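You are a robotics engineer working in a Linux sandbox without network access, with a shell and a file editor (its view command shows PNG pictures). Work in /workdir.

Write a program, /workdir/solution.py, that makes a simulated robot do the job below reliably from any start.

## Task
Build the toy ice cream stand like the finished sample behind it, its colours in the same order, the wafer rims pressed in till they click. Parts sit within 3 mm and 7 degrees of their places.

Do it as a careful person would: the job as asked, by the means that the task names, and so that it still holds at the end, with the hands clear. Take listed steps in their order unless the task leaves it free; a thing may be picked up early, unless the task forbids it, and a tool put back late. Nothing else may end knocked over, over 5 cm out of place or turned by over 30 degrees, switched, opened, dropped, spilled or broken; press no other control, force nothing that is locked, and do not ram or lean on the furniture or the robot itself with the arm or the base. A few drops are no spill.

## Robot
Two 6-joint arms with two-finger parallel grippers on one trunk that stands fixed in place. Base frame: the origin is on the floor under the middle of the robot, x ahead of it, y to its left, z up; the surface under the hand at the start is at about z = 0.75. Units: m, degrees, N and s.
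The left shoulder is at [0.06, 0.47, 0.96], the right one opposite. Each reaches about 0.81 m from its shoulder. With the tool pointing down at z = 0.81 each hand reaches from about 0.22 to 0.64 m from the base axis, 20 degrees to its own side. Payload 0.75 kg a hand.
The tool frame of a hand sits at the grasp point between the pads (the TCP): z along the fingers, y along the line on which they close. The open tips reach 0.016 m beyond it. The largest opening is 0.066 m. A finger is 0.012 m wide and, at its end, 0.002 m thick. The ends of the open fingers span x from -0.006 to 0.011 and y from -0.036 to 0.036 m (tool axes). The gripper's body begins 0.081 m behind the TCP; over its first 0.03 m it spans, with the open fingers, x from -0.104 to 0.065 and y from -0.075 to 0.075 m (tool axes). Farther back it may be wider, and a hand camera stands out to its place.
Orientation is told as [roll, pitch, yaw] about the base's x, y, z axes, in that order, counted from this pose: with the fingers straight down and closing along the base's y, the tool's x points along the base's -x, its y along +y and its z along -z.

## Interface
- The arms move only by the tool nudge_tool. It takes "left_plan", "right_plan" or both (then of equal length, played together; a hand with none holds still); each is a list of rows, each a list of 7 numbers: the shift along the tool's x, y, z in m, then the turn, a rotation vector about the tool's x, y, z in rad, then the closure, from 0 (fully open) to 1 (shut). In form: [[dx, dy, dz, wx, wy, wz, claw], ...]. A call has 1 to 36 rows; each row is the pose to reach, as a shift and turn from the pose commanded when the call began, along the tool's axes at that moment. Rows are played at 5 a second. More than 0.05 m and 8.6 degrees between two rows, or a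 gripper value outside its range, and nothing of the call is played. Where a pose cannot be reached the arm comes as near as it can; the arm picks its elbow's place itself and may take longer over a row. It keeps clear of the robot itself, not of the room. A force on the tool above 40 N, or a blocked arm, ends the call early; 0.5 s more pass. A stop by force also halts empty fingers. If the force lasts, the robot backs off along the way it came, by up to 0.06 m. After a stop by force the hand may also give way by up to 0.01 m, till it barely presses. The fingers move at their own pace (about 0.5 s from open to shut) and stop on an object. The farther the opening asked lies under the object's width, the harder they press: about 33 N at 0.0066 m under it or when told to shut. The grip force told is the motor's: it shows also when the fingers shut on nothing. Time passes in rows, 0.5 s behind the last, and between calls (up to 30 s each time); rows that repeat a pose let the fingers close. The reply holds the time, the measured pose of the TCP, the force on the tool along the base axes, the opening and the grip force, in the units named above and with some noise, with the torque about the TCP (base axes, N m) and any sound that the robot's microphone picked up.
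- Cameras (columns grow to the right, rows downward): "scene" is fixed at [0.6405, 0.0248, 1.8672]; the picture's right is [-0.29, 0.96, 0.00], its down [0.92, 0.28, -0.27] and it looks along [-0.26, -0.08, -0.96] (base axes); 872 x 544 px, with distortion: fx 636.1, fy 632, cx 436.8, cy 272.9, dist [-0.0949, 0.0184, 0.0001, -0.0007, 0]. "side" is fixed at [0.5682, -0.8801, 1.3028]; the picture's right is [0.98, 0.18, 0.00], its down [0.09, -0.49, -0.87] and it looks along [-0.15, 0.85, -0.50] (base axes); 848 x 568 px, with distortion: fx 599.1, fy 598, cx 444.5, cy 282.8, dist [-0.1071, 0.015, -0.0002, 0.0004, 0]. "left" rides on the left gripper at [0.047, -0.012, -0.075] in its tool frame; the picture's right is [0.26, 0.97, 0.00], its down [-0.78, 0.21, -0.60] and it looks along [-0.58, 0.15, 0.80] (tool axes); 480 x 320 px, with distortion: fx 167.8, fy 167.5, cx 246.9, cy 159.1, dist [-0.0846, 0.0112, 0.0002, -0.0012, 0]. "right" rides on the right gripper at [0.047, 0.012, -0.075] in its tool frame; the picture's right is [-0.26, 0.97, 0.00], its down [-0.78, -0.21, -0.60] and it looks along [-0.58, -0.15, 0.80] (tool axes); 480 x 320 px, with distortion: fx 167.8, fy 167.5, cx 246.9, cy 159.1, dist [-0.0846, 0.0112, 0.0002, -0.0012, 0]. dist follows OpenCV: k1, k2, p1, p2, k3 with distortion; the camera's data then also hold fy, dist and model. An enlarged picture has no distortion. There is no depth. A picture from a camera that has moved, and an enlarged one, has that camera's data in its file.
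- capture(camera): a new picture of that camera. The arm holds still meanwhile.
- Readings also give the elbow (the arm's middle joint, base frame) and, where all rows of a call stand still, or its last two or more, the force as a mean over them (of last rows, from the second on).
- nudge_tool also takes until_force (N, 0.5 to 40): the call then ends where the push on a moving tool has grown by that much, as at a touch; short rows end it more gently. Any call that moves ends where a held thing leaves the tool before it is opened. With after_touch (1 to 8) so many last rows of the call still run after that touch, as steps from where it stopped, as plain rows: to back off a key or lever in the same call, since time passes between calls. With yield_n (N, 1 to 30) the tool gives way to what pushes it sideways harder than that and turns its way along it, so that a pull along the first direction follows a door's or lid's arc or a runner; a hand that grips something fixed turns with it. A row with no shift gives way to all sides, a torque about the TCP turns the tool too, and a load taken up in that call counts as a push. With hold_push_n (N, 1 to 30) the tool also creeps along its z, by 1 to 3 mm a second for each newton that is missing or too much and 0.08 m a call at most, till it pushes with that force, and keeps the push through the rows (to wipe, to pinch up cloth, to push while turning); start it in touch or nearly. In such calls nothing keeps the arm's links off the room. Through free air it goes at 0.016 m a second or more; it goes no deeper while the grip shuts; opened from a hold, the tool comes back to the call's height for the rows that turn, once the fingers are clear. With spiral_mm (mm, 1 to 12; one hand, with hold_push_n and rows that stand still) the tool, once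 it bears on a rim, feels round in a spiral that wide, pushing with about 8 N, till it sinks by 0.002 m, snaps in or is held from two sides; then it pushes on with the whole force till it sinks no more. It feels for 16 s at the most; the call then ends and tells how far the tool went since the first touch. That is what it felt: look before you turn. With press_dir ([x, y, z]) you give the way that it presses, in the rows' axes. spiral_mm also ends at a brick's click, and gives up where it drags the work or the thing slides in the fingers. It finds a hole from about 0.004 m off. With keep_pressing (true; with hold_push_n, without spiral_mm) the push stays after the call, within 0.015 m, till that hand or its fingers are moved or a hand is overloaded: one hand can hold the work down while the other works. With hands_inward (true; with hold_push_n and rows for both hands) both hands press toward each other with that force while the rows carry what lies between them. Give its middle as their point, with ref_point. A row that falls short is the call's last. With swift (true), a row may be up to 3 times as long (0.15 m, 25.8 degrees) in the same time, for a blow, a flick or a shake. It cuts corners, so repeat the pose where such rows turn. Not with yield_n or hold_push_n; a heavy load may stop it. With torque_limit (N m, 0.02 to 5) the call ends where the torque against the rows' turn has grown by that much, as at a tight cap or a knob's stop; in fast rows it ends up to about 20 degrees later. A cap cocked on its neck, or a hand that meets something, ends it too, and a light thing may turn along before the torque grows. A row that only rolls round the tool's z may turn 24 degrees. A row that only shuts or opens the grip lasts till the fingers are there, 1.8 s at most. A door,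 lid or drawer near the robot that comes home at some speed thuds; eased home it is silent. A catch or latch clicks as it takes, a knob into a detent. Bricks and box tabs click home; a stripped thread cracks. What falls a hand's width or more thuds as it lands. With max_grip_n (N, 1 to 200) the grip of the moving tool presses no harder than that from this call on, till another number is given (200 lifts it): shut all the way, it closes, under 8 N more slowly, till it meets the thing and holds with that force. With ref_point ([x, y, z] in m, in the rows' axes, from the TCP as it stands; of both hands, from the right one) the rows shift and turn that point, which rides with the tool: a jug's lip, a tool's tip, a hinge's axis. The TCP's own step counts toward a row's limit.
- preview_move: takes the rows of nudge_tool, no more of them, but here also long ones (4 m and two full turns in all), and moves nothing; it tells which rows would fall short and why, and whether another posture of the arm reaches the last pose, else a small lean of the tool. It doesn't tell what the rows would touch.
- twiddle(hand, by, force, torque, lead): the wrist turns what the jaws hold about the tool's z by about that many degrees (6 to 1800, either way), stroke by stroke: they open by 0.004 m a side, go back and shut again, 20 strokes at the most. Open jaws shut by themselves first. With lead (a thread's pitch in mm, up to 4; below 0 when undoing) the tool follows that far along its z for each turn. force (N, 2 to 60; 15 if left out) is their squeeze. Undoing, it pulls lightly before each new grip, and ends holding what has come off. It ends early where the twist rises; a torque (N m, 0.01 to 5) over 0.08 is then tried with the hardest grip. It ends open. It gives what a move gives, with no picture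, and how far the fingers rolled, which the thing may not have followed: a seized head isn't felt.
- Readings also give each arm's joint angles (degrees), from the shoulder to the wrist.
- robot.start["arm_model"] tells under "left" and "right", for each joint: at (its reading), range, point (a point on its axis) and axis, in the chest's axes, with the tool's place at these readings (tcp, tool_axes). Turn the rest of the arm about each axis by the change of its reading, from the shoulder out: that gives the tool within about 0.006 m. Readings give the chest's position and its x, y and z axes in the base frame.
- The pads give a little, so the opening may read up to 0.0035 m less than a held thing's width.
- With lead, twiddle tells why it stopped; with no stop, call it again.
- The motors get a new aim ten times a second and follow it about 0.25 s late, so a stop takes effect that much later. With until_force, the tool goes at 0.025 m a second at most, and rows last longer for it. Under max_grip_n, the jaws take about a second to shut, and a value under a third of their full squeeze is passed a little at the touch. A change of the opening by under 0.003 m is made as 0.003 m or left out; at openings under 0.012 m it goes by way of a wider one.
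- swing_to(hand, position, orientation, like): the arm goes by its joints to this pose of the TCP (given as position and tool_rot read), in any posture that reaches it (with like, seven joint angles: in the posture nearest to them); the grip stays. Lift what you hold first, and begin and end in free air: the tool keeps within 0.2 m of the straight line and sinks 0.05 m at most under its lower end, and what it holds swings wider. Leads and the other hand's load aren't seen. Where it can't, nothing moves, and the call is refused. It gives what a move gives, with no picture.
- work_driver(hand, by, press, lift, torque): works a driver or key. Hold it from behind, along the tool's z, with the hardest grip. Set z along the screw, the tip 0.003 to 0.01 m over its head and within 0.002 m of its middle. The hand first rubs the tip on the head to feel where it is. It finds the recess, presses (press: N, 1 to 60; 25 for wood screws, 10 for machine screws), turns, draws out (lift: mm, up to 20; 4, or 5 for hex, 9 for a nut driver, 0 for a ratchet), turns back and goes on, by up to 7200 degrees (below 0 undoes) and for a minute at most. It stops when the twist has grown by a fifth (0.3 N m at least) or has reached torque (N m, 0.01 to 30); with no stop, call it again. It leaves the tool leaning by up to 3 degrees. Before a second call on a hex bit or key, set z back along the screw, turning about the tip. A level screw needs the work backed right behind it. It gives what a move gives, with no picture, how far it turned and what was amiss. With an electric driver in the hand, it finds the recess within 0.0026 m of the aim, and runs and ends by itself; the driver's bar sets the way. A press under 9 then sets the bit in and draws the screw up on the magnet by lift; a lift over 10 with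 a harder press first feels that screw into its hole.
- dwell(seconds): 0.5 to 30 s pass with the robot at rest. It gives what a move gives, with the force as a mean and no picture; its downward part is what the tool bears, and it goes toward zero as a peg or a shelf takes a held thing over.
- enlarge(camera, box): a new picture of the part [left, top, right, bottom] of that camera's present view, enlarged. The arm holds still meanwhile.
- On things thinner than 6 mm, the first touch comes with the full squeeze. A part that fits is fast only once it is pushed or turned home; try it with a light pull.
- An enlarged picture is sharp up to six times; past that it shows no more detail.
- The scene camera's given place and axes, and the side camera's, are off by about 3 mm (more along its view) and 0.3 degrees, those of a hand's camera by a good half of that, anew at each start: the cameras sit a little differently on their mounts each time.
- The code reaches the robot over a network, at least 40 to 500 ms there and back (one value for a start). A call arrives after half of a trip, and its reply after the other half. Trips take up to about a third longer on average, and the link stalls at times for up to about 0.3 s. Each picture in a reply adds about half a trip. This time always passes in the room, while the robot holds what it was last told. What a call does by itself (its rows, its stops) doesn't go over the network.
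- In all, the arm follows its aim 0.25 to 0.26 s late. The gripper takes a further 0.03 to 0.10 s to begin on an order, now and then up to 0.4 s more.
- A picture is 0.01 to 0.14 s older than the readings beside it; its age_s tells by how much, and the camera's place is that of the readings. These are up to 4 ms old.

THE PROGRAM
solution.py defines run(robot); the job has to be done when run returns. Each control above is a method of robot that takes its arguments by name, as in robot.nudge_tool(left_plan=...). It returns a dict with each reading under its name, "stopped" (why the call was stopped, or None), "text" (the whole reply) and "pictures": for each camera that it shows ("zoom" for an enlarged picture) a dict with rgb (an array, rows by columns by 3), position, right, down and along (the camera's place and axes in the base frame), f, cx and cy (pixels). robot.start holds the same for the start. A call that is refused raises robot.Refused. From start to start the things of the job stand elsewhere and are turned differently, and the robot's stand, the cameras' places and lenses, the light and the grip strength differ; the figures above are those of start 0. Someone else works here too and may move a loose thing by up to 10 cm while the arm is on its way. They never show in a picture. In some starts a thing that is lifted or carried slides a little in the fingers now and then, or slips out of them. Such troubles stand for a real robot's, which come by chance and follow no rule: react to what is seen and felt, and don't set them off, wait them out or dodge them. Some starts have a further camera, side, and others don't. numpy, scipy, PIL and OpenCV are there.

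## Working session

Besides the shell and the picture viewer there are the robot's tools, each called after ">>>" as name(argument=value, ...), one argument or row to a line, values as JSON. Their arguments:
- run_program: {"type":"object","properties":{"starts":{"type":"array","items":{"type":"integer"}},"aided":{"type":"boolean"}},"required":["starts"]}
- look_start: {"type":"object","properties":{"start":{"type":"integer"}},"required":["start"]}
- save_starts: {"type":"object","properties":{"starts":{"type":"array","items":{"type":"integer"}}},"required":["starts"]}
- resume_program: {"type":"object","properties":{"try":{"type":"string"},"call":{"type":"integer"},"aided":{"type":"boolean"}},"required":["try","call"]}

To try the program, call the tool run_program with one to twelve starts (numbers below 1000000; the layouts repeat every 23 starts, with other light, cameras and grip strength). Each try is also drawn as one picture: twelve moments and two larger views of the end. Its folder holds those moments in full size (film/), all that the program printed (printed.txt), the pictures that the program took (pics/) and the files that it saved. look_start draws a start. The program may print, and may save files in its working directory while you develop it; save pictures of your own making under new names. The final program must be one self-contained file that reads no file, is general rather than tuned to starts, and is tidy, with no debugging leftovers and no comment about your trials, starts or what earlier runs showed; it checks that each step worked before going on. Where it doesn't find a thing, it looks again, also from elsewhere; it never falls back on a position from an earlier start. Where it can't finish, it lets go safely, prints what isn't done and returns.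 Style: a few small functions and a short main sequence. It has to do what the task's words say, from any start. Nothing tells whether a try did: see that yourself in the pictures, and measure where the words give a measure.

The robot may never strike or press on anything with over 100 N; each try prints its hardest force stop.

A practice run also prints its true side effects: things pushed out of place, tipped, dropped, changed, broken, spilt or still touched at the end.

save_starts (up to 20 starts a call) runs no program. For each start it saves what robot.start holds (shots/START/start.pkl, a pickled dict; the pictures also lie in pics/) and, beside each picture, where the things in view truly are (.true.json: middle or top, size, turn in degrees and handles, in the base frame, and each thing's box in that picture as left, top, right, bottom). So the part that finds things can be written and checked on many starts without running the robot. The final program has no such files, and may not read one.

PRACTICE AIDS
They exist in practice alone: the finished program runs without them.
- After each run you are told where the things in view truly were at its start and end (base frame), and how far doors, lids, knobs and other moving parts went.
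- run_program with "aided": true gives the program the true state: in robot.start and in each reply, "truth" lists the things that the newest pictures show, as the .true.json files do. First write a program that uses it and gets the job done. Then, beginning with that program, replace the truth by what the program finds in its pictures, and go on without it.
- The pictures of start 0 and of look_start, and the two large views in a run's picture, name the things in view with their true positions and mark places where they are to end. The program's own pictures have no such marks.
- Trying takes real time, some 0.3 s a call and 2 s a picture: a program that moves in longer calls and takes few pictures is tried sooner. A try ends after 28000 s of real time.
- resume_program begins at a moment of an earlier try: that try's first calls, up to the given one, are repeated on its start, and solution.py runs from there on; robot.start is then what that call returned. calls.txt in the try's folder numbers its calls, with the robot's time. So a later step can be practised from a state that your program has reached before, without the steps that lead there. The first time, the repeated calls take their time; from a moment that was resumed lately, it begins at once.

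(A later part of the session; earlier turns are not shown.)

```bash
cd /workdir && cat src/p3_*.py src/p4_*.py src/p5_*.py
```

```text
# ---------------------------------------------------------------- arms

UPPER, FORE, HAND, BEND = .3058, .3, .19975, 78.775 * DEG
HAND_TO_TOOL = np.array([[0, 0, 1.], [0, 1, 0], [-1, 0, 0]])
DOWN = np.diag([-1., 1, -1])
SIDES = {'left': 1, 'right': -1}
OPENING = 66 * MM
# The joints, here: waist, shoulder, elbow, forearm roll, wrist pitch, wrist roll.
LOW, HIGH = np.array([[-150, -85, 26, -150, 10, -170], [150, 66, 165, 150, 120, 170]]) * DEG
PLAY = np.array([.29, .47, .41, .1, .12, .15]) * DEG   # how far friction leaves each behind its aim
GIVE = np.array([0, .77, .71, 6.3, 3.3, 0]) * DEG      # how far each gives to the arm's weight
STIFFNESS = np.array([83, 245, 245, 52, 88, 50])       # N m / rad
SCATTER = .13 * DEG                                    # of where each comes to rest


def links(q):
    """Elbow, wrist and tool pose, from the shoulder."""
    q = np.moveaxis(q, -1, 0)
    waist = rz(q[0])
    elbow = (waist @ ry(q[1] - BEND))[..., 0] * UPPER
    forearm = waist @ ry(q[1] + q[2] - np.pi / 2)
    wrist = elbow + forearm[..., 0] * FORE
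    hand = forearm @ rx(q[3]) @ ry(q[4]) @ rx(q[5])
    return elbow, wrist, pose(hand @ HAND_TO_TOOL, wrist + hand[..., 0] * HAND)


def forward(q):
    return links(q)[2]


def backward(T):
    """The joint angles for tool poses; not a number where the arm is too short."""
    x, y, z = np.moveaxis(T[..., :3, 3] - HAND * T[..., :3, 2], -1, 0)
    c = (x * x + y * y + z * z - UPPER ** 2 - FORE ** 2) / (2 * UPPER * FORE)
    bend = np.arccos(np.where(np.abs(c) < 1, c, np.nan))
    rise = np.arctan2(z, np.hypot(x, y)) + np.arctan2(FORE * np.sin(bend), UPPER + FORE * c)
    waist = np.arctan2(y, x)
    M = np.swapaxes(rz(waist) @ ry(np.nan_to_num(bend - rise)), -1, -2) @ T[..., :3, :3] @ HAND_TO_TOOL.T
    return np.stack([waist, BEND - rise, np.pi / 2 - BEND + bend, np.arctan2(M[..., 1, 0], -M[..., 2, 0]),
                     np.arccos(np.clip(M[..., 0, 0], -1, 1)), np.arctan2(M[..., 0, 1], M[..., 0, 2])], -1)


def in_range(q):
    return ((q > LOW) & (q < HIGH)).all(-1)


def sag(q, force=ORIGIN, point=ORIGIN):
    """By how much the aim of each joint has to lead it to bear the arm's weight and exert the force at this point of the tool."""
    elbow, wrist, T = links(q[..., None, :] + np.vstack([np.eye(6) * TINY, np.zeros(6)]))
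    height = elbow[..., 2] / UPPER + .73 * (wrist - elbow)[..., 2] / FORE + .09 * T[..., 2, 2]
    work = (T[..., :3, :3] @ point + T[..., :3, 3]) @ force
    strain = GIVE * height[..., None] + work[..., None] / STIFFNESS
    return (np.diagonal(strain, 0, -2, -1) - strain[..., 6, :]) / TINY


def between(A, B, step, turn_step=5 * DEG, least=1):
    """Poses on the straight way from A to B, ending with B."""
    x = untwist(B @ inv(A), A[:3, 3])
    n = int(np.ceil(max(norm(x[:3]) / step, norm(x[3:]) / turn_step, least, 1)))
    return twist(np.outer(np.arange(1, n + 1) / n, x), A[:3, 3]) @ A


def joint_line(a, b):
    """Joint angles on the straight way from a to b, close enough for one row each."""
    fine = np.linspace(a, b, 200)
    T = forward(fine)
    shifts = norm(np.diff(T[:, :3, 3], axis=0)) / .03
    turns = norm(np.diff(T[:, :3, :3], axis=0).reshape(-1, 9)) / np.sqrt(2) / (6.5 * DEG)
    rows = np.r_[0, np.cumsum(np.maximum(np.maximum(shifts, turns), np.abs(b - a).max() / 200 / (8 * DEG)) + 1e-9)]
    marks = np.linspace(0, rows[-1], int(rows[-1]) + 2)[1:]
    return a + np.outer(np.interp(marks, rows, np.linspace(0, 1, 200)), b - a)


class Arm:
    """One arm.  errors holds what its readings are off by: the joints' zeros, its stand, its camera's mount.
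    load is the part in its fingers, with its pose in the tool's frame, and hold the grip on it."""

    SPREAD = np.r_[[2 * DEG] * 6, [.006, .006, .003], [.4 * DEG] * 3, [.0013, .0013, .0035], [.25 * DEG] * 3]

    def __init__(self, robot, name):
        self.robot, self.name, self.side = robot, name, SIDES[name]
        self.shoulder = np.array([.06, .47 * self.side, .96])
        self.errors, self.claw, self.table, self.load, self.hold = np.zeros(18), 0.0, None, None, None
        self.read(robot.start)
        self.aim, self.goal, self.doubt = self.q + sag(self.q), self.q, np.full(6, SCATTER ** 2)
        self.slack, self.strain = np.zeros(6), np.zeros(6)
        self.mount = inv(self.T) @ View(robot.start['pictures'][name]).T

    def read(self, reply):
        self.reply, self.gap = reply, reply[self.name + '_finger_gap']
        self.q = np.radians(reply[self.name + '_joint angles'])[[0, 1, 3, 4, 5, 6]] * self.mirror(-self.side)
        R = Rotation.from_euler('xyz', reply[self.name + '_tool_rot'], degrees=True).as_matrix() @ DOWN
        self.read_pose(pose(R, reply[self.name + '_position']))

    def read_pose(self, T):
        """The pose is read more finely than the joints are."""
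        q = backward(shift(*-self.shoulder) @ T)
        if np.abs(q - self.q).max() < 2 * DEG:
            self.q = q

    @staticmethod
    def mirror(side):
        return np.array([side, 1, 1, side, 1, side])

    def stand(self, errors):
        return shift(*self.shoulder) @ twist(errors[6:12])

    def tool_at(self, q, errors=None):
        errors = self.errors if errors is None else errors
        return self.stand(errors) @ forward(q + errors[:6])

    def camera_at(self, q, errors):
        return self.tool_at(q, errors) @ self.mount @ twist(errors[12:])

    def look(self, things):
        """A picture from the hand's camera."""
        view = View(self.robot.capture(camera=self.name)['pictures'][self.name], self)
        self.read_pose(view.T @ inv(self.mount))
        view.q, view.T = self.q, self.camera_at(self.q, self.errors)
        view.blind = cv2.dilate(view.paint(hand_shape(round(self.gap / MM))[:2], self.T), np.ones((7, 7)))
        return view.lit(things)

    @staticmethod
    def zoom(whole, point, radius):
        """The part of a hand's picture around the point, as a camera that faces it would show it."""
        part, along = copy.copy(whole), unit(point - whole.eye)
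        right = unit(np.cross(whole.T[:3, 1], along))
        part.T, part.dist, part.memory = pose(np.c_[right, np.cross(along, right), along], whole.eye), np.zeros(5), {}
        part.focal, half = whole.focal * 1.5, int(min(radius * whole.scale(point) * 1.5, 250))
        part.size, part.centre = np.full(2, 2 * half + 1), np.full(2, half)
        rays = np.dstack([*(np.mgrid[-half:half + 1, -half:half + 1][::-1] / part.focal[:, None, None]), np.ones(part.size)])
        pixels = whole.project(apply(part.T, rays)).astype(np.float32)
        part.rgb, part.blind = cv2.remap(whole.rgb, pixels, None, cv2.INTER_LINEAR), (~whole.shows(pixels)).astype(np.uint8)
        return part

    @property
    def T(self):
        return self.tool_at(self.q)

    @property
    def carried(self):
        return self.load.at(self.T @ self.load.T)

    @property
    def holding(self):
        return self.load is not None and self.gap > 5 * MM

    def joints(self, T):
        return backward(inv(self.stand(self.errors)) @ T) - self.errors[:6]

    def play(self, aims):
        """Sends the joints' aims as rows."""
        if not np.isfinite(aims).all():
            raise Failed('out of reach')
        rows = [[*untwist(T).tolist(), self.claw] for T in inv(forward(self.aim)) @ forward(aims)]
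        self.read(self.robot.nudge_tool(**{self.name + '_plan': rows}))
        self.aim = aims[-1]
        if self.reply['stopped']:
            self.aim, self.goal, self.doubt = self.q, self.q, np.full(6, DEG ** 2)
            raise Failed(f'the {self.name} arm was stopped: {self.reply["stopped"]}')

    def follow(self, path):
        """Goes through these joint angles in free air, leading each joint by what weight and friction take.
        Where it arrives tells by how much the aims are off."""
        for first in range(0, len(path), 36):
            part, before = path[first:first + 36], self.q
            self.slack *= len(path) > 1
            self.play(part + sag(part) + self.friction(self.q, part))
            self.goal, self.strain = part[-1], np.zeros(6)
            self.doubt += np.square(.01 * (self.q - before)) + np.square(.2 * SCATTER)
            rest = self.q + sag(self.q)
            slid = (np.abs(self.slack) == 1) & (np.abs(self.q - before) > SCATTER)
            gain = slid * self.doubt / (self.doubt + SCATTER ** 2)
            aim = self.aim + gain * (rest + PLAY * self.slack - self.aim)
            self.aim, self.doubt = np.clip(aim, rest - PLAY - 2 * SCATTER, rest + PLAY + 2 * SCATTER), self.doubt * (1 - gain)

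    def friction(self, start, path):
        leads = []
        for step in np.diff([start, *path], axis=0):
            self.slack = np.clip(self.slack + step / SCATTER, -1, 1)
            leads.append(PLAY * self.slack)
        return leads

    def move(self, T, step=.02):
        self.follow(self.joints(between(self.T, T, step)))

    def slide(self, T, force=ORIGIN, point=ORIGIN, step=1.5 * MM):
        """Moves in touch with something: on from the last goal, whether or not the tool has reached that,
        and more and more with this force at this point of the tool."""
        strain = sag(self.joints(T), force, point) - sag(self.joints(T))
        path = self.joints(between(self.tool_at(self.goal), T, step, 1.5 * DEG, np.abs(strain - self.strain).max() / (.4 * DEG))[-36:])
        self.play(path + sag(path) + self.friction(self.goal, path) + np.linspace(self.strain, strain, len(path) + 1)[1:])
        self.goal, self.strain = path[-1], strain

    def settle(self, T, within, tries=3):
        """Corrects the pose till the tool is this near to T."""
        for _ in range(tries):
            distance, angle = apart(T, self.T)
            if distance > within or angle > 1 * DEG:
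                self.move(T)

    def line_up(self, T, point):
        """Brings this point of the tool over where it would be at T, ready for a move straight down."""
        self.move(T, .006)
        for _ in range(4):
            off = apply(self.T, point) - apply(T, point)
            if norm(off[:2]) > 1 * MM or off[2] < -2.5 * MM or apart(T, self.T)[1] > .7 * DEG:
                self.move(above(T, max(off[2], 0)))
        self.slack *= 0

    def grip(self, gap, **options):
        self.claw = float(np.clip(1 - gap / OPENING, 0, 1))
        rows = [[0, 0, 0, 0, 0, 0, self.claw]] * 2
        self.read(self.robot.nudge_tool(**{self.name + '_plan': rows}, **options))


# ---------------------------------------------------------------- finding things

class Camera:
    """The overhead camera.  errors holds what its given pose is off by."""

    SPREAD = np.r_[.003, .003, .006, [.3 * DEG] * 3]

    def __init__(self, robot):
        self.robot, self.errors, self.table = robot, np.zeros(6), None
        self.mount = View(robot.start['pictures']['scene']).T

    def camera_at(self, _, errors):
        return self.mount @ twist(errors)

    def view(self, picture):
        view = View(picture, self)
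        view.T = self.camera_at(None, self.errors)
        return view

    def look(self, things):
        return self.view(self.robot.capture(camera='scene')['pictures']['scene']).lit(things)

    def zoom(self, whole, point, radius):
        """An enlarged view of what lies this near to the point, or of as much of it as shows."""
        size = whole.size
        half = np.clip(radius * whole.scale(point) / size[1], 1 / 12, .45) * size
        middle = np.clip(whole.project(point), half, size - half)
        box = np.round(np.r_[middle - half, middle + half]).astype(int).tolist()
        return self.view(self.robot.enlarge(camera='scene', box=box)['pictures']['zoom'])


def resting(kind, R, spot, floor=TABLE):
    """The pose of a part that is turned by R, with its middle over the spot, on the floor."""
    shape = SHAPES[kind]
    return pose(R, np.r_[spot[:2] - (R @ shape.middle)[:2], floor - (shape.corners @ R[2]).min()])


# How a thing may lie: its tilt, its turns about its own axis, the step and end of its headings, how likely it is.
FLAT = [(0, [0], 3, 180, 1)]
LYING = {
    'base': FLAT, 'deck': FLAT, 'rack': FLAT, 'board': FLAT,
    'pillar': [(0, [0], 10, 60, 1), (90, [0], 10, 360, .95)],
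    'cone': [(71.7, [0], 10, 360, 1), (180, [0], 10, 60, .95), (0, [0], 10, 60, .85),
             (50, [0, 30], 20, 360, .95), (90, [0, 30], 20, 360, .9)],
    'rim': [(0, [0], 6, 60, 1), (180, [0], 6, 60, .85), (90, [0], 15, 360, .85)],
    'scoop': [(0, [0], 5, 33, 1), (38, [0, 11, 22], 15, 360, .85), (116, [0, 11, 22], 15, 360, .75)],
}


def open_to_view(view, known):
    """The mask of the pixels that show the work table and no known thing."""
    top = box(140, 800, -700, 720, 750, 751)
    mask = view.paint([top, box(620, 800, -300, 400, 750, 960)], np.eye(4)) & (1 - view.blind)
    for thing in known:
        if thing.kind not in ('base', 'deck', 'rack', 'board', 'plinth'):
            mask &= 1 - view.paint(thing.shape.solids, thing.T)
    return mask


def unexplained(view, colour, known):
    """How much each pixel shows of this colour, apart from the known things that have it too."""
    key = colour, *(thing.T.tobytes() for thing in known)
    if key in view.memory:
        return view.memory[key]
    mask = open_to_view(view, known)
    for thing in known:
        if set(kindred(thing.colour)) & set(kindred(colour)) or thing.kind == 'plinth':
            mask &= 1 - cv2.dilate(view.paint(thing.shape.solids, thing.T), np.ones((5, 5)))
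    return view.memory.setdefault(key, view.share(*kindred(colour)) * mask)


def slide(view, guesses, known, cells=36):
    """Slides each guess (a list of things) to where its colours fit the view best; best guess first."""
    first = guesses[0]
    middle = np.mean([t.middle for t in first], 0)
    radius = max(norm(t.middle - middle) + t.shape.radius for t in first)
    factor = min(1, cells / radius / view.scale(middle))
    canvas = view.around(view.project(middle), factor, [int(2.6 * cells) | 1] * 2)
    against = view.share(*BACKGROUND) * (1 - view.blind)
    evidence = {c: cv2.resize(unexplained(view, c, known) - against, None, fx=factor, fy=factor, interpolation=cv2.INTER_AREA)
                for c in {t.colour for t in first}}
    found = []
    for things in guesses:
        covered, score = canvas.blind.copy(), 0
        for thing in sorted(things, key=lambda t: -t.middle[2]):
            mask = canvas.paint(thing.shape.solids, thing.T) & (1 - covered)
            covered |= mask
            score = score + cv2.filter2D(evidence[thing.colour], -1, mask.astype(np.float32), borderType=cv2.BORDER_CONSTANT)
        _, best, _, pixel = cv2.minMaxLoc(score)
        to = view.ground((np.array(pixel) + .5) / factor - .5, middle[2])[0]
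        found.append((best, [t.at(shift(*(to - middle)) @ t.T) for t in things]))
    return [things for _, things in sorted(found, key=lambda f: -f[0])]


def spread(sideways, upward, tilt, heading):
    """How far a pose may be off, in mm and degrees."""
    return np.array([sideways * MM, sideways * MM, upward * MM, tilt * DEG, tilt * DEG, heading * DEG])


def fitted(things, views, how_far, others, reaches=(8, 6, 4, 3, 2, 1.5), axes=np.eye(3)):
    """The things laid on their edges in the views, and the share of their border that was found."""
    motion, share = align(things, views, pose(axes, things[0].middle), how_far, others, reaches)
    return [t.at(motion @ t.T) for t in things], share


def overlap(thing, view, known):
    """How well the thing covers the patch of its colour, from 0 to 1."""
    own, mask = unexplained(view, thing.colour, known), view.paint(thing.shape.solids, thing.T)
    for hole in thing.shape.holes * (thing.kind == 'deck'):
        cv2.fillConvexPoly(mask, np.round(view.project(apply(thing.T, hole))).astype(np.int32), 0)
    near = cv2.dilate(mask, np.ones((int(.016 * view.scale(thing.middle)) | 1,) * 2))
    return (own * mask).sum() / ((own * near).sum() + (view.share(*BACKGROUND) * (1 - view.blind) * mask).sum() + 1)


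def identify(view, kinds, colour, spot, known, more_views):
    """The thing of one of these kinds that fits best near the spot, and how well it does."""
    trials = []
    for kind in kinds:
        for tilt, rolls, step, end, odds in LYING[kind]:
            guesses = [[Thing(kind, resting(kind, rz(heading * DEG) @ rx(tilt * DEG) @ rz(roll * DEG), spot), colour)]
                       for roll in rolls for heading in range(0, end, step)]
            how_far = spread(6, 10, 12, 10) if kind == 'cone' else spread(4, 1.5, 2 if tilt else .05, 10)
            for guess in slide(view, guesses, known)[:3 if kind in ('cone', 'scoop') else 1]:
                (thing,), share = fitted(guess, [view], how_far, known)
                trials.append((odds * share * overlap(thing, view, known), thing, how_far))
    trials.sort(key=lambda trial: -trial[0])
    score, best = trials[0][:2]
    if more_views and best.kind == 'cone':
        again = [fitted([thing], [view, *more_views], how_far, known, (5, 4, 3, 2, 1.5)) for _, thing, how_far in trials[:8]]
        best = max(again, key=lambda trial: trial[1])[0][0]
    return best, score


def search(view, kinds, colour, known, more_views=()):
    """One more thing of this colour in the view, or None."""
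    radius = SHAPES[kinds[0]].radius
    patches = unexplained(view, colour, known).copy()
    for _ in range(4):
        blur = max(1, .45 * radius * view.scale(view.ground(view.centre, TABLE)[0]))
        _, strength, _, pixel = cv2.minMaxLoc(cv2.GaussianBlur(patches, (0, 0), blur))
        if strength < .06:
            break
        spot = view.ground(np.array(pixel, float), TABLE + .02)[0]
        thing, score = identify(view.camera.zoom(view, spot, radius * 1.25 + .03), kinds, colour, spot, known, more_views)
        if score > .3:
            return thing
        cv2.circle(patches, pixel, int(2 * blur), 0, -1)
    return None


def find_body(view, things, known, swing):
    """Finds things that stand together, turned by up to swing degrees from how they are given."""
    for headings in (np.linspace(-swing, swing, swing // 5 + 1), range(-8, 9, 2)):
        turns = twist(np.outer(headings, spread(0, 0, 0, 1)), things[0].middle)
        things = slide(view, [[t.at(motion @ t.T) for t in things] for motion in turns], known)[0]
    things, _ = fitted(things, [view], spread(8, .1, .01, 3), known, (4, 3, 2))
    middle = np.mean([t.middle for t in things], 0)
    return fitted(things, [view.camera.zoom(view, middle, .2)], spread(3, .1, .01, 1), known, (4, 3, 2, 1.5))


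# ---------------------------------------------------------------- calibration

PARK = np.array([30, -28, 116, 0, 92, 0]) * DEG
LOOKOUTS = np.array([(-21, -5, 122, 0, 63, 0), (-10, 6, 116, -42, 53, -150), (-55, 34, 72, 20, 43, -120),
                     (-64, 4, 117, 35, 61, -60), (-32, 26, 80, 0, 93, -22), (-39, 25, 86, -6, 35, 0),
                     (-60, 28, 76, 0, 77, 90), (-27, 4, 121, 16, 20, 129)]) * DEG


def first_errors(arm, views, things):
    """The arm's errors roughly, from where each of its pictures seems to have been taken."""
    seen = []
    for view in views:
        view.T = arm.camera_at(view.q, arm.errors)
        sure = sum(share > .6 for _, _, share in seen) >= 3
        frame, how_far = pose(p=apply(view.T, -.03 * UP)), spread(4, 4, 1, 1) if sure else spread(10, 10, 3.5, 3.5)
        motion, share = align(things, [view], frame, how_far, start=rough_align(things, view, frame, how_far))
        seen.append((view.q, inv(motion) @ view.T, share))

        def misses(errors):
            off = [untwist(inv(T) @ arm.camera_at(q, errors)) * share ** 2 for q, T, share in seen]
            return np.r_[(off / spread(2, 2, .4, .4)).ravel(), errors / arm.SPREAD]

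        arm.errors = least_squares(misses, arm.errors, x_scale=arm.SPREAD, loss='soft_l1').x


def leeway(thing):
    """How far a thing may be from where the overhead camera saw it."""
    flat = tilt_of(thing.T) < 3 * DEG and thing.T[2, 3] < TABLE + 3 * MM
    return spread(4, .1, .02, 5) if flat else spread(4, 4, 5, 5)


def adjust(cameras, views, bodies, reaches=(3, 2, 1.5, 1.5)):
    """Fits the errors of all cameras and the poses of all bodies (lists of things) to the views at once."""
    spreads = [camera.SPREAD for camera in cameras] + [leeway(body[0]) for body in bodies]
    columns = np.split(np.arange(sum(map(len, spreads))), np.cumsum(list(map(len, spreads)))[:-1])
    x = np.concatenate([camera.errors for camera in cameras] + [np.zeros(6)] * len(bodies))
    things = sum(bodies, [])
    for reach in reaches:
        rows = []
        for view in views:
            camera = view.camera
            view.T = camera.camera_at(view.q, camera.errors)
            jolts = view.T @ inv([camera.camera_at(view.q, camera.errors + d) for d in np.eye(len(camera.SPREAD)) * TINY])
            for body, own in zip(bodies, columns[len(cameras):]):
                motions = np.concatenate([jolts, twist(np.eye(6) * TINY, body[0].middle)])
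                part = np.vstack([edge_rows(thing, view, things, reach, motions) for thing in body])
                rows.append(np.zeros((len(part), len(x) + 4)))
                rows[-1][:, np.r_[columns[cameras.index(camera)], own, -4:0]] = part
        step, _ = best_step(np.vstack(rows), reach, np.concatenate(spreads), x)
        x += step
        for camera, own in zip(cameras, columns):
            camera.errors = x[own]
        for body, own in zip(bodies, columns[len(cameras):]):
            motion = twist(step[own], body[0].middle)
            for thing in body:
                thing.T = motion @ thing.T
    for view in views:
        view.T = view.camera.camera_at(view.q, view.camera.errors)
```

```bash
cd /workdir && cat src/p6_*.py src/p7_*.py
```

```text
# ---------------------------------------------------------------- planning

# How each part can be held: its width there, the heading of the grip, the height of the contact,
# how far the fingertips reach past it (mm and degrees), and a cost.
GRIPS = {
    'pillar': [(23.8, 0, 48, (9,), 0), (27.4, 30, 48, (9,), 4)],
    'deck': [(55.8, 0, 5, (3.5, 2, .5, -1, -2.5), 0)],
    'cone': [(47.5, 0, 69, (10,), 0), (54.8, 30, 69, (10,), 2.5)],
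    'rim': [(50.9, 0, 12.7, (8, 5, 2), 0)],
    'scoop': [(47, 0, 26, (7,), 0)],
}
LIKE_SIDES = {'pillar': 6, 'deck': 2, 'cone': 6, 'rim': 6, 'scoop': 24}
LIFT = {'pillar': .035, 'deck': .035, 'cone': .066, 'rim': .03, 'scoop': .035}
PAD_X, SPARE, BACK_OFF, FAR = 2.5 * MM, 9, .055, .03
PLATFORM_X, PLATFORM_Z = .178, .833
MOVE_COST = 8


def sides_of(kind):
    """The turns about its own axis that leave a part as it is."""
    return pose(rz(np.arange(LIKE_SIDES[kind]) * 2 * np.pi / LIKE_SIDES[kind]))


class Grip:
    """A way to hold a part.  G is the tool's pose in the part's frame."""

    def __init__(self, width, heading, height, bite, lean, cost):
        self.width, self.opening, self.cost = width * MM, min(round(width) + SPARE, 66), cost
        self.G = pose(rz(heading * DEG) @ ry(lean * DEG) @ DOWN, (0, 0, height * MM)) @ shift(-PAD_X, 0, bite * MM - TIP)


@functools.cache
def grips_of(kind):
    grips = [Grip(width, heading, height, bite, lean, cost + .25 * (bites[0] - bite))
             for width, heading, height, bites, cost in GRIPS[kind] for bite in bites for lean in range(-170, 181, 10)]
    return [g for g in grips if min(s.distance(apply(inv(g.G), SHAPES[kind].skin)).min() for s in hand_shape(g.opening)) > 2 * MM]


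class Place:
    """A pose for a part, on the table or on a support that may still be moved."""

    def __init__(self, support, T):
        self.support, self.offset = support, inv(support.T) @ T if support else T

    @property
    def T(self):
        return self.support.T @ self.offset if self.support else self.offset


class Room:
    """What a hand has to keep clear of."""

    def __init__(self, things, clutter=np.zeros((0, 3)), wall=np.inf):
        self.things, self.wall = things, wall
        edge = np.linspace((PLATFORM_X, -.62, PLATFORM_Z), (PLATFORM_X, .62, PLATFORM_Z), 200)
        self.points = np.vstack([apply(t.T, t.shape.skin) for t in things] + [clutter, edge])

    def off_furniture(self, points):
        x, z = points[..., 0], points[..., 2]
        return np.minimum(np.minimum(z - TABLE, self.wall - x), np.maximum(x - PLATFORM_X, z - PLATFORM_Z)).min(-1)

    def clearance(self, solids, poses):
        """How near the solids come to any of the things at each of these poses, up to FAR."""
        corners = apply(poses, np.vstack([s.corners for s in solids]))
        low, high = corners.min((0, 1)) - FAR, corners.max((0, 1)) + FAR
        points = apply(inv(poses), self.points[((self.points > low) & (self.points < high)).all(1)])
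        least = np.full(len(poses), FAR)
        for solid in solids:
            i, j = np.nonzero(np.square(points - solid.middle).sum(2) < (solid.radius + FAR) ** 2)
            np.minimum.at(least, i, solid.distance(points[i, j]))
        for thing in self.things:
            i, j = np.nonzero(np.square(corners - thing.middle).sum(2) < (thing.shape.radius + FAR) ** 2)
            if len(i):
                np.minimum.at(least, i, thing.shape.distance(apply(inv(thing.T), corners[i, j])))
        return least

    def off_forearm(self, arm, q):
        elbow, wrist, _ = links(q)
        along = arm.shoulder + np.linspace(elbow, wrist, 7).reshape(-1, 3)
        return cdist(along, self.points[self.points[:, 2] > along[:, 2].min() - .08]).min(initial=1) - .045


def way_in(T, lift):
    """Tool poses on the two ways to and from T: along the fingers and from straight above."""
    T = T[..., None, :, :]
    return np.concatenate([T @ pose(p=np.outer([0, .2, .5, 1], -UP * BACK_OFF)), above(T, np.array([.25, .55, 1]) * lift)], -3)


def effort(arm, T, kind, opening, room):
    """How awkward each of the tool poses T is for the arm; infinite where it is out of the question."""
    cost = np.full(len(T), np.inf)
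    lean = np.arccos(np.clip(-T[:, 2, 2], -1, 1))
    i = np.flatnonzero(lean < 72 * DEG)
    q = arm.joints(way_in(T[i], LIFT[kind])[:, [0, 3, 6]])
    floor = room.off_furniture(apply(T[i], np.vstack([s.corners for s in hand_shape(opening)])))
    fine = in_range(q).all(1) & (np.ptp(q, axis=1).max(1) < 50 * DEG) & (floor > 1.2 * MM)
    stretch = np.maximum(0, 50 * DEG - q[:, :, 2].min(1)) / (14 * DEG)
    flat_wrist = np.maximum(0, 30 * DEG - q[:, :, 4].min(1)) / (14 * DEG)
    cost[i] = np.where(fine, (lean[i] / (40 * DEG)) ** 2 + (lean[i] / (55 * DEG)) ** 6 + stretch ** 2 + flat_wrist ** 2, np.inf)
    return cost


def crowding(arm, T, kind, opening, room):
    """The cost of coming near other things on the way to and from the tool pose T."""
    free = min(room.clearance(hand_shape(opening), way_in(T, LIFT[kind])).min(), room.off_forearm(arm, arm.joints(T)))
    return 16 * MM / (max(free, 0) + 1 * MM) + 3 * max(0, 1 - free / MM) if free > -3 * MM else np.inf


def cheapest(arm, tools, kind, opening, room):
    """The least cost of these tool poses, and which of them has it."""
    cost, best = effort(arm, tools, kind, opening, room), (np.inf, None)
    for i in np.argsort(cost):
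        if cost[i] < best[0]:
            best = min(best, (cost[i] + crowding(arm, tools[i], kind, opening, room), i), key=lambda pair: pair[0])
    return best


def easiest_pick(arms, thing, room):
    return min(cheapest(arm, thing.T @ sides_of(thing.kind) @ grip.G, thing.kind, grip.opening, room)[0]
               for arm in arms for grip in grips_of(thing.kind))


def route(arms, thing, goals, stations, room, doubt, direct=True):
    """The cheapest way to get a part to one of the goals, by way of stations if need be or if it may not go direct.

    Returns its cost and its first move: the part, the arm, its grip, its pose at the part, and the place to take it to."""
    kind, grips = thing.kind, grips_of(thing.kind)
    places = [thing, *goals, *stations]
    tools = np.array([place.T for place in places])[:, None, None] @ sides_of(kind) @ np.array([g.G for g in grips])[:, None]
    cost = np.full((len(places), len(arms), *tools.shape[1:3]), np.inf)
    for (a, arm), opening in itertools.product(enumerate(arms), {g.opening for g in grips}):
        same = np.array([g.opening == opening for g in grips])
        cost[:, a, same] = effort(arm, tools[:, same].reshape(-1, 4, 4), kind, opening, room).reshape(len(places), same.sum(), -1)
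    cost[0] += doubt * np.random.default_rng(doubt).random(cost.shape[1:]) * 2
    per_move, least, checked = np.tile([MOVE_COST + g.cost for g in grips], len(arms)), cost.min(3), set()
    while True:
        C = least.reshape(len(places), -1)
        to_go, plans = np.r_[np.inf, np.zeros(len(goals)), np.full(len(stations), np.inf)], []
        for first in (False, False, True):
            onward = C + to_go[:, None]
            if first and not direct:
                onward[:1 + len(goals)] = np.inf
            whole = C + onward.min(0) + per_move
            plans.append((whole.argmin(1), onward.argmin(0)))
            to_go[1:] = np.minimum(to_go, whole.min(1))[1:]
        if whole[0].min() == np.inf:
            return np.inf, None
        at, stops = 0, []
        for best_grip, best_place in reversed(plans):
            if not 0 < at <= len(goals):
                a, g = divmod(best_grip[at], len(grips))
                before, at = at, best_place[best_grip[at]]
                stops += [(place, a, g, cost[place, a, g].argmin()) for place in (before, at)]
        unchecked = set(stops) - checked
        if not unchecked:
            (_, a, g, side), (to, *_) = stops[:2]
            return whole[0].min(), (thing, arms[a], grips[g], tools[0, g, side], places[to])
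        for place, a, g, side in unchecked:
            cost[place, a, g, side] += crowding(arms[a], tools[place, g, side], kind, grips[g].opening, room)
            least[place, a, g] = cost[place, a, g].min()
        checked |= unchecked


def best_release(arm, places, room):
    """The best of the places for the part as it sits in the fingers, turned to its best side, or None."""
    places = [Place(place.support, place.T @ side) for place in places for side in sides_of(arm.load.kind)]
    _, best = cheapest(arm, np.array([place.T for place in places]) @ inv(arm.load.T), arm.load.kind, arm.hold.opening, room)
    return None if best is None else places[best]


def clear_way(arm, goal, room):
    """The legs of a way by the joints to goal, raised as far as it takes to keep clear of things."""
    def margin(path):
        T = arm.tool_at(path)
        movers = [(hand_shape(round(arm.gap / MM)), T)] + ([(arm.load.shape.solids, T @ arm.load.T)] if arm.load else [])
        return np.min([np.minimum(room.clearance(solids, poses), room.off_furniture(apply(poses, np.vstack([s.corners for s in solids]))))
                       for solids, poses in movers], 0)

    ends, best = margin(np.array([arm.q, goal])), (-np.inf, None)
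    for first, last in sorted(itertools.product((0, 5, 11, 20, 32), repeat=2), key=sum):
        stops = [arm.q, arm.q - np.eye(6)[1] * first * DEG, goal - np.eye(6)[1] * last * DEG, goal]
        legs = [joint_line(a, b) for a, b in zip(stops, stops[1:]) if np.abs(a - b).max() > TINY]
        path = np.vstack([np.linspace(a, b, 3)[1:] for a, b in itertools.pairwise(np.vstack([arm.q, *legs]))] or [goal])
        tips = arm.tool_at(path)[:, :3, 3]
        wanted = np.min([np.full(len(path), .025), *(end - 2 * MM + .3 * norm(tips - arm.tool_at(q)[:3, 3])
                                                     for end, q in zip(ends, (arm.q, goal)))], 0)
        short = min((margin(path) - wanted).min(), room.off_forearm(arm, path), 0)
        best = max(best, (short, legs), key=lambda way: way[0])
        if short == 0:
            break
    return best[1]


# ---------------------------------------------------------------- the state of the work

STAGES = (('pillar', (-1, 1)), ('deck', (0,)), ('cone', (-1, 0, 1)), ('rim', (-1, 0, 1)), ('scoop', (-1, 0, 1)))
INVENTORY = ([('base', 'white'), ('deck', 'teal'), ('rack', 'wood'), ('board', 'wood')] + [('scoop', f) for f in FLAVOURS]
             + [('pillar', 'red')] * 2 + [('cone', 'brown')] * 3 + [('rim', 'tan')] * 3)


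def bearers(kind, slot):
    """The parts that this one rests on."""
    return {'pillar': [], 'deck': [('pillar', -1), ('pillar', 1)], 'cone': [('deck', 0)], 'rim': [('cone', slot)], 'scoop': [('rim', slot)]}[kind]


class World:
    """What is known: the sample, the base with the parts built on it, the loose things, and other clutter."""

    def __init__(self, robot):
        self.camera, self.arms = Camera(robot), [Arm(robot, name) for name in SIDES]
        self.sample, self.base, self.built, self.loose = [], None, {}, []
        self.flavours, self.clutter, self.view = {}, np.zeros((0, 3)), None
        self.clicked, self.presses = set(), {-1: 0, 0: 0, 1: 0}

    @property
    def stand(self):
        return [self.base, *self.built.values()] if self.base else []

    def things(self, *without):
        return [t for t in self.sample + self.stand + self.loose if t not in without]

    def room(self, *without, extra=()):
        return Room(self.things(*without) + list(extra), self.clutter, self.sample[0].T[0, 3] + .08)

    def bodies(self):
        return [body for body in (self.sample, self.stand, *([t] for t in self.loose)) if body]

    def place(self, kind, slot):
        return Place(self.base, self.base.T @ place_of(kind, slot))

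    def slots_for(self, thing):
        return [slot for slot in dict(STAGES)[thing.kind] if (thing.kind, slot) not in self.built
                and (thing.kind != 'scoop' or thing.colour == self.flavours[slot])]

    def open_places(self):
        """Stage by stage: the kind of part, and the slots that lack one and are ready for it."""
        ready = {kind: [slot for slot in slots if (kind, slot) not in self.built and all(key in self.built for key in bearers(kind, slot))]
                 for kind, slots in STAGES}
        return [(kind, slots) for kind, slots in ready.items() if slots]

    def to_press(self):
        return [slot for kind, slot in self.built if kind == 'rim' and slot not in self.clicked and self.presses[slot] < 3]

    def take_on(self, thing):
        """Counts a loose part as part of the stand if it sits in a place that is meant for it."""
        for slot in self.slots_for(thing):
            T = self.place(thing.kind, slot).T
            if thing.sits_at(T, 3 * MM, 4.5 * MM if thing.kind == 'rim' else 3 * MM):
                self.loose.remove(thing)
                self.built[thing.kind, slot] = thing.at(T if thing.kind != 'scoop' else thing.T)
        return thing not in self.loose

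    def missing(self):
        left = list(INVENTORY)
        for thing in self.stand + self.loose + [arm.load for arm in self.arms if arm.load]:
            left.remove((thing.kind, thing.colour))
        return left

    def travel(self, arm, goal):
        for leg in clear_way(arm, goal, self.room()):
            arm.follow(leg)

    @staticmethod
    def parked(arm):
        return np.abs(arm.q - PARK * arm.mirror(arm.side)).max() < 5 * DEG

    def park(self, arm):
        if not self.parked(arm):
            self.travel(arm, PARK * arm.mirror(arm.side))

    def look_around(self):
        """Pictures of the table from both hands' cameras."""
        views = []
        for arm in self.arms:
            arm.grip(OPENING)
            for q in LOOKOUTS * arm.mirror(arm.side):
                arm.follow(joint_line(arm.q, q))
                views.append(arm.look(self.things()))
            arm.follow(joint_line(arm.q, PARK * arm.mirror(arm.side)))
        return views

    def find_missing(self, view, more_views=()):
        for kind, colour in self.missing():
            kinds = [k for k, c in dict.fromkeys(self.missing()) if c == colour]
            thing = search(view, kinds, colour, self.things(), more_views)
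            if thing and thing.kind == 'base':
                self.base = thing.at(thing.T @ pose(rz(np.pi * (thing.T[:3, 0] @ self.sample[0].T[:3, 0] < 0))))
            elif thing:
                self.loose.append(thing)

    def begin(self):
        """Finds everything, calibrates the cameras and arms on it, and reads the sample's colours."""
        for arm in self.arms:
            arm.follow(joint_line(arm.q, PARK * arm.mirror(arm.side)))
        view = self.camera.look([])
        self.sample, _ = find_body(view, sample_things(pose(rz(-90 * DEG), (.72, 0, TABLE))), [], 20)
        self.find_missing(view)
        zooms = [self.camera.zoom(view, np.array([x, y, TABLE]), .2) for x in (.33, .62) for y in (-.3, .3)]
        views = self.look_around()
        for arm in self.arms:
            first_errors(arm, [v for v in views if v.camera is arm], self.things())
        adjust([self.camera, *self.arms], views + zooms, self.bodies())
        self.read_flavours(views + zooms)
        self.loose = [t for t in self.loose if t.kind != 'cone']
        self.view = self.camera.look(self.things())
        self.find_all(views)

    def read_flavours(self, views):
        scoops, votes = [t for t in self.sample if t.kind == 'scoop'], np.zeros((3, 3))
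        for view, (i, scoop) in itertools.product(views, enumerate(scoops)):
            pixel = view.project(scoop.middle)
            if view.shows(pixel) and not hidden(scoop.middle[None], view.eye, self.things(scoop))[0]:
                votes[i] += [view.lookup(view.share(flavour), pixel) for flavour in FLAVOURS]
        order = max(itertools.permutations(range(3)), key=lambda order: votes[range(3), order].sum())
        for slot, scoop, i in zip((-1, 0, 1), scoops, order):
            self.flavours[slot] = scoop.colour = FLAVOURS[i]

    def still_there(self, body):
        """Whether the overhead view shows these things where they are believed to be, as far as it shows them."""
        if not self.view.shows(self.view.project(body[0].middle), 15):
            return True
        moved, share = fitted(body, [self.view], spread(2, .1, .01, 2), self.things(*body), (2, 1.5))
        distance, angle = apart(body[0].T, moved[0].T)
        return share > .4 and distance < 3 * MM

    def survey(self, look_around=False):
        """Checks with the overhead camera that all is where it was, and finds what is not."""
        for arm in self.arms:
            self.park(arm)
        more_views = self.look_around() if look_around else []
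        self.view = self.camera.look(self.things())
        self.loose = [t for t in self.loose if self.still_there([t])]
        if not self.still_there(self.stand):
            found, _ = find_body(self.view, self.stand, self.things(*self.stand), 45)
            for thing, new in zip(self.stand, found):
                thing.T = new.T
        self.find_all(more_views)

    def find_in_place(self):
        """Looks for missing parts where they belong."""
        for kind, slots in self.open_places():
            for slot in slots:
                guess = Thing(kind, self.place(kind, slot).T, self.flavours[slot] if kind == 'scoop' else None)
                if (kind, guess.colour) in self.missing():
                    view = self.camera.zoom(self.view, guess.middle, guess.shape.radius + .03)
                    found, share = fitted([guess], [view], spread(3, 1, 2, 3), self.things())
                    self.loose += found * bool(share > .55)

    def find_all(self, more_views):
        self.find_in_place()
        self.find_missing(self.view, more_views)
        for view in more_views:
            self.find_missing(view)
        self.find_clutter()

    def find_clutter(self):
        """Points on whatever else lies on the table."""
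        grid = np.stack(np.meshgrid(np.arange(.2, .8, .008), np.arange(-.75, .75, .008), [TABLE + .025]), -1).reshape(-1, 3)
        foreign = self.view.share('toy', 'yellow') > .7
        for thing in self.things():
            foreign &= cv2.dilate(self.view.paint(thing.shape.solids, thing.T), np.ones((9, 9))) == 0
        pixels = self.view.project(grid)
        found = grid[self.view.shows(pixels) & (self.view.lookup(cv2.erode(foreign.astype(np.uint8), np.ones((3, 3))), pixels) > 0)]
        self.clutter = np.vstack([found + UP * z for z in (-.015, 0, .02)])

    def finished(self, before=None):
        """The parts of the stand in the places that they will have, or those of them that come before this kind."""
        stages = itertools.takewhile(lambda stage: stage[0] != before, STAGES)
        return [Thing(kind, self.place(kind, slot).T, 'any') for kind, slots in stages for slot in slots]

    def free_spots(self, thing, turns=None):
        """Places on the table where the part can be put down, turned in one of these ways."""
        if turns is None:
            turns = {'cone': rz(np.arange(0, 360, 60) * DEG) @ rx(71.7 * DEG),
                     'deck': rz(np.array([60, 90, 120]) * DEG)}.get(thing.kind, rz([0, 30 * DEG]))
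        spots = np.stack(np.meshgrid(np.arange(.29, .63, .04), self.sample[0].T[1, 3] + np.arange(-.4, .41, .05)), -1).reshape(-1, 2)
        poses = np.array([resting(thing.kind, R, spot) for spot in spots for R in turns])
        free = self.room(thing, extra=self.finished()).clearance(thing.shape.solids, poses)
        poses = poses[free >= np.clip(np.sort(free)[-30], .005, .024)]
        return [Place(None, T) for T in np.random.default_rng(0).permutation(poses)[:60]]

    def stations(self, thing):
        """Free places where a part can be put down on its way: in its holder or on the table."""
        kind, height = {'cone': ('rack', 14 * MM), 'scoop': ('board', 5 * MM)}.get(thing.kind, ('', 0))
        places = [Place(t, t.T @ shift(x * MM, 0, height)) for t in self.loose if t.kind == kind for x in (-CONE_X, 0, CONE_X)]
        return [p for p in places if all(norm(t.middle - thing.at(p.T).middle) > .05 for t in self.things(p.support))] + self.free_spots(thing)
```

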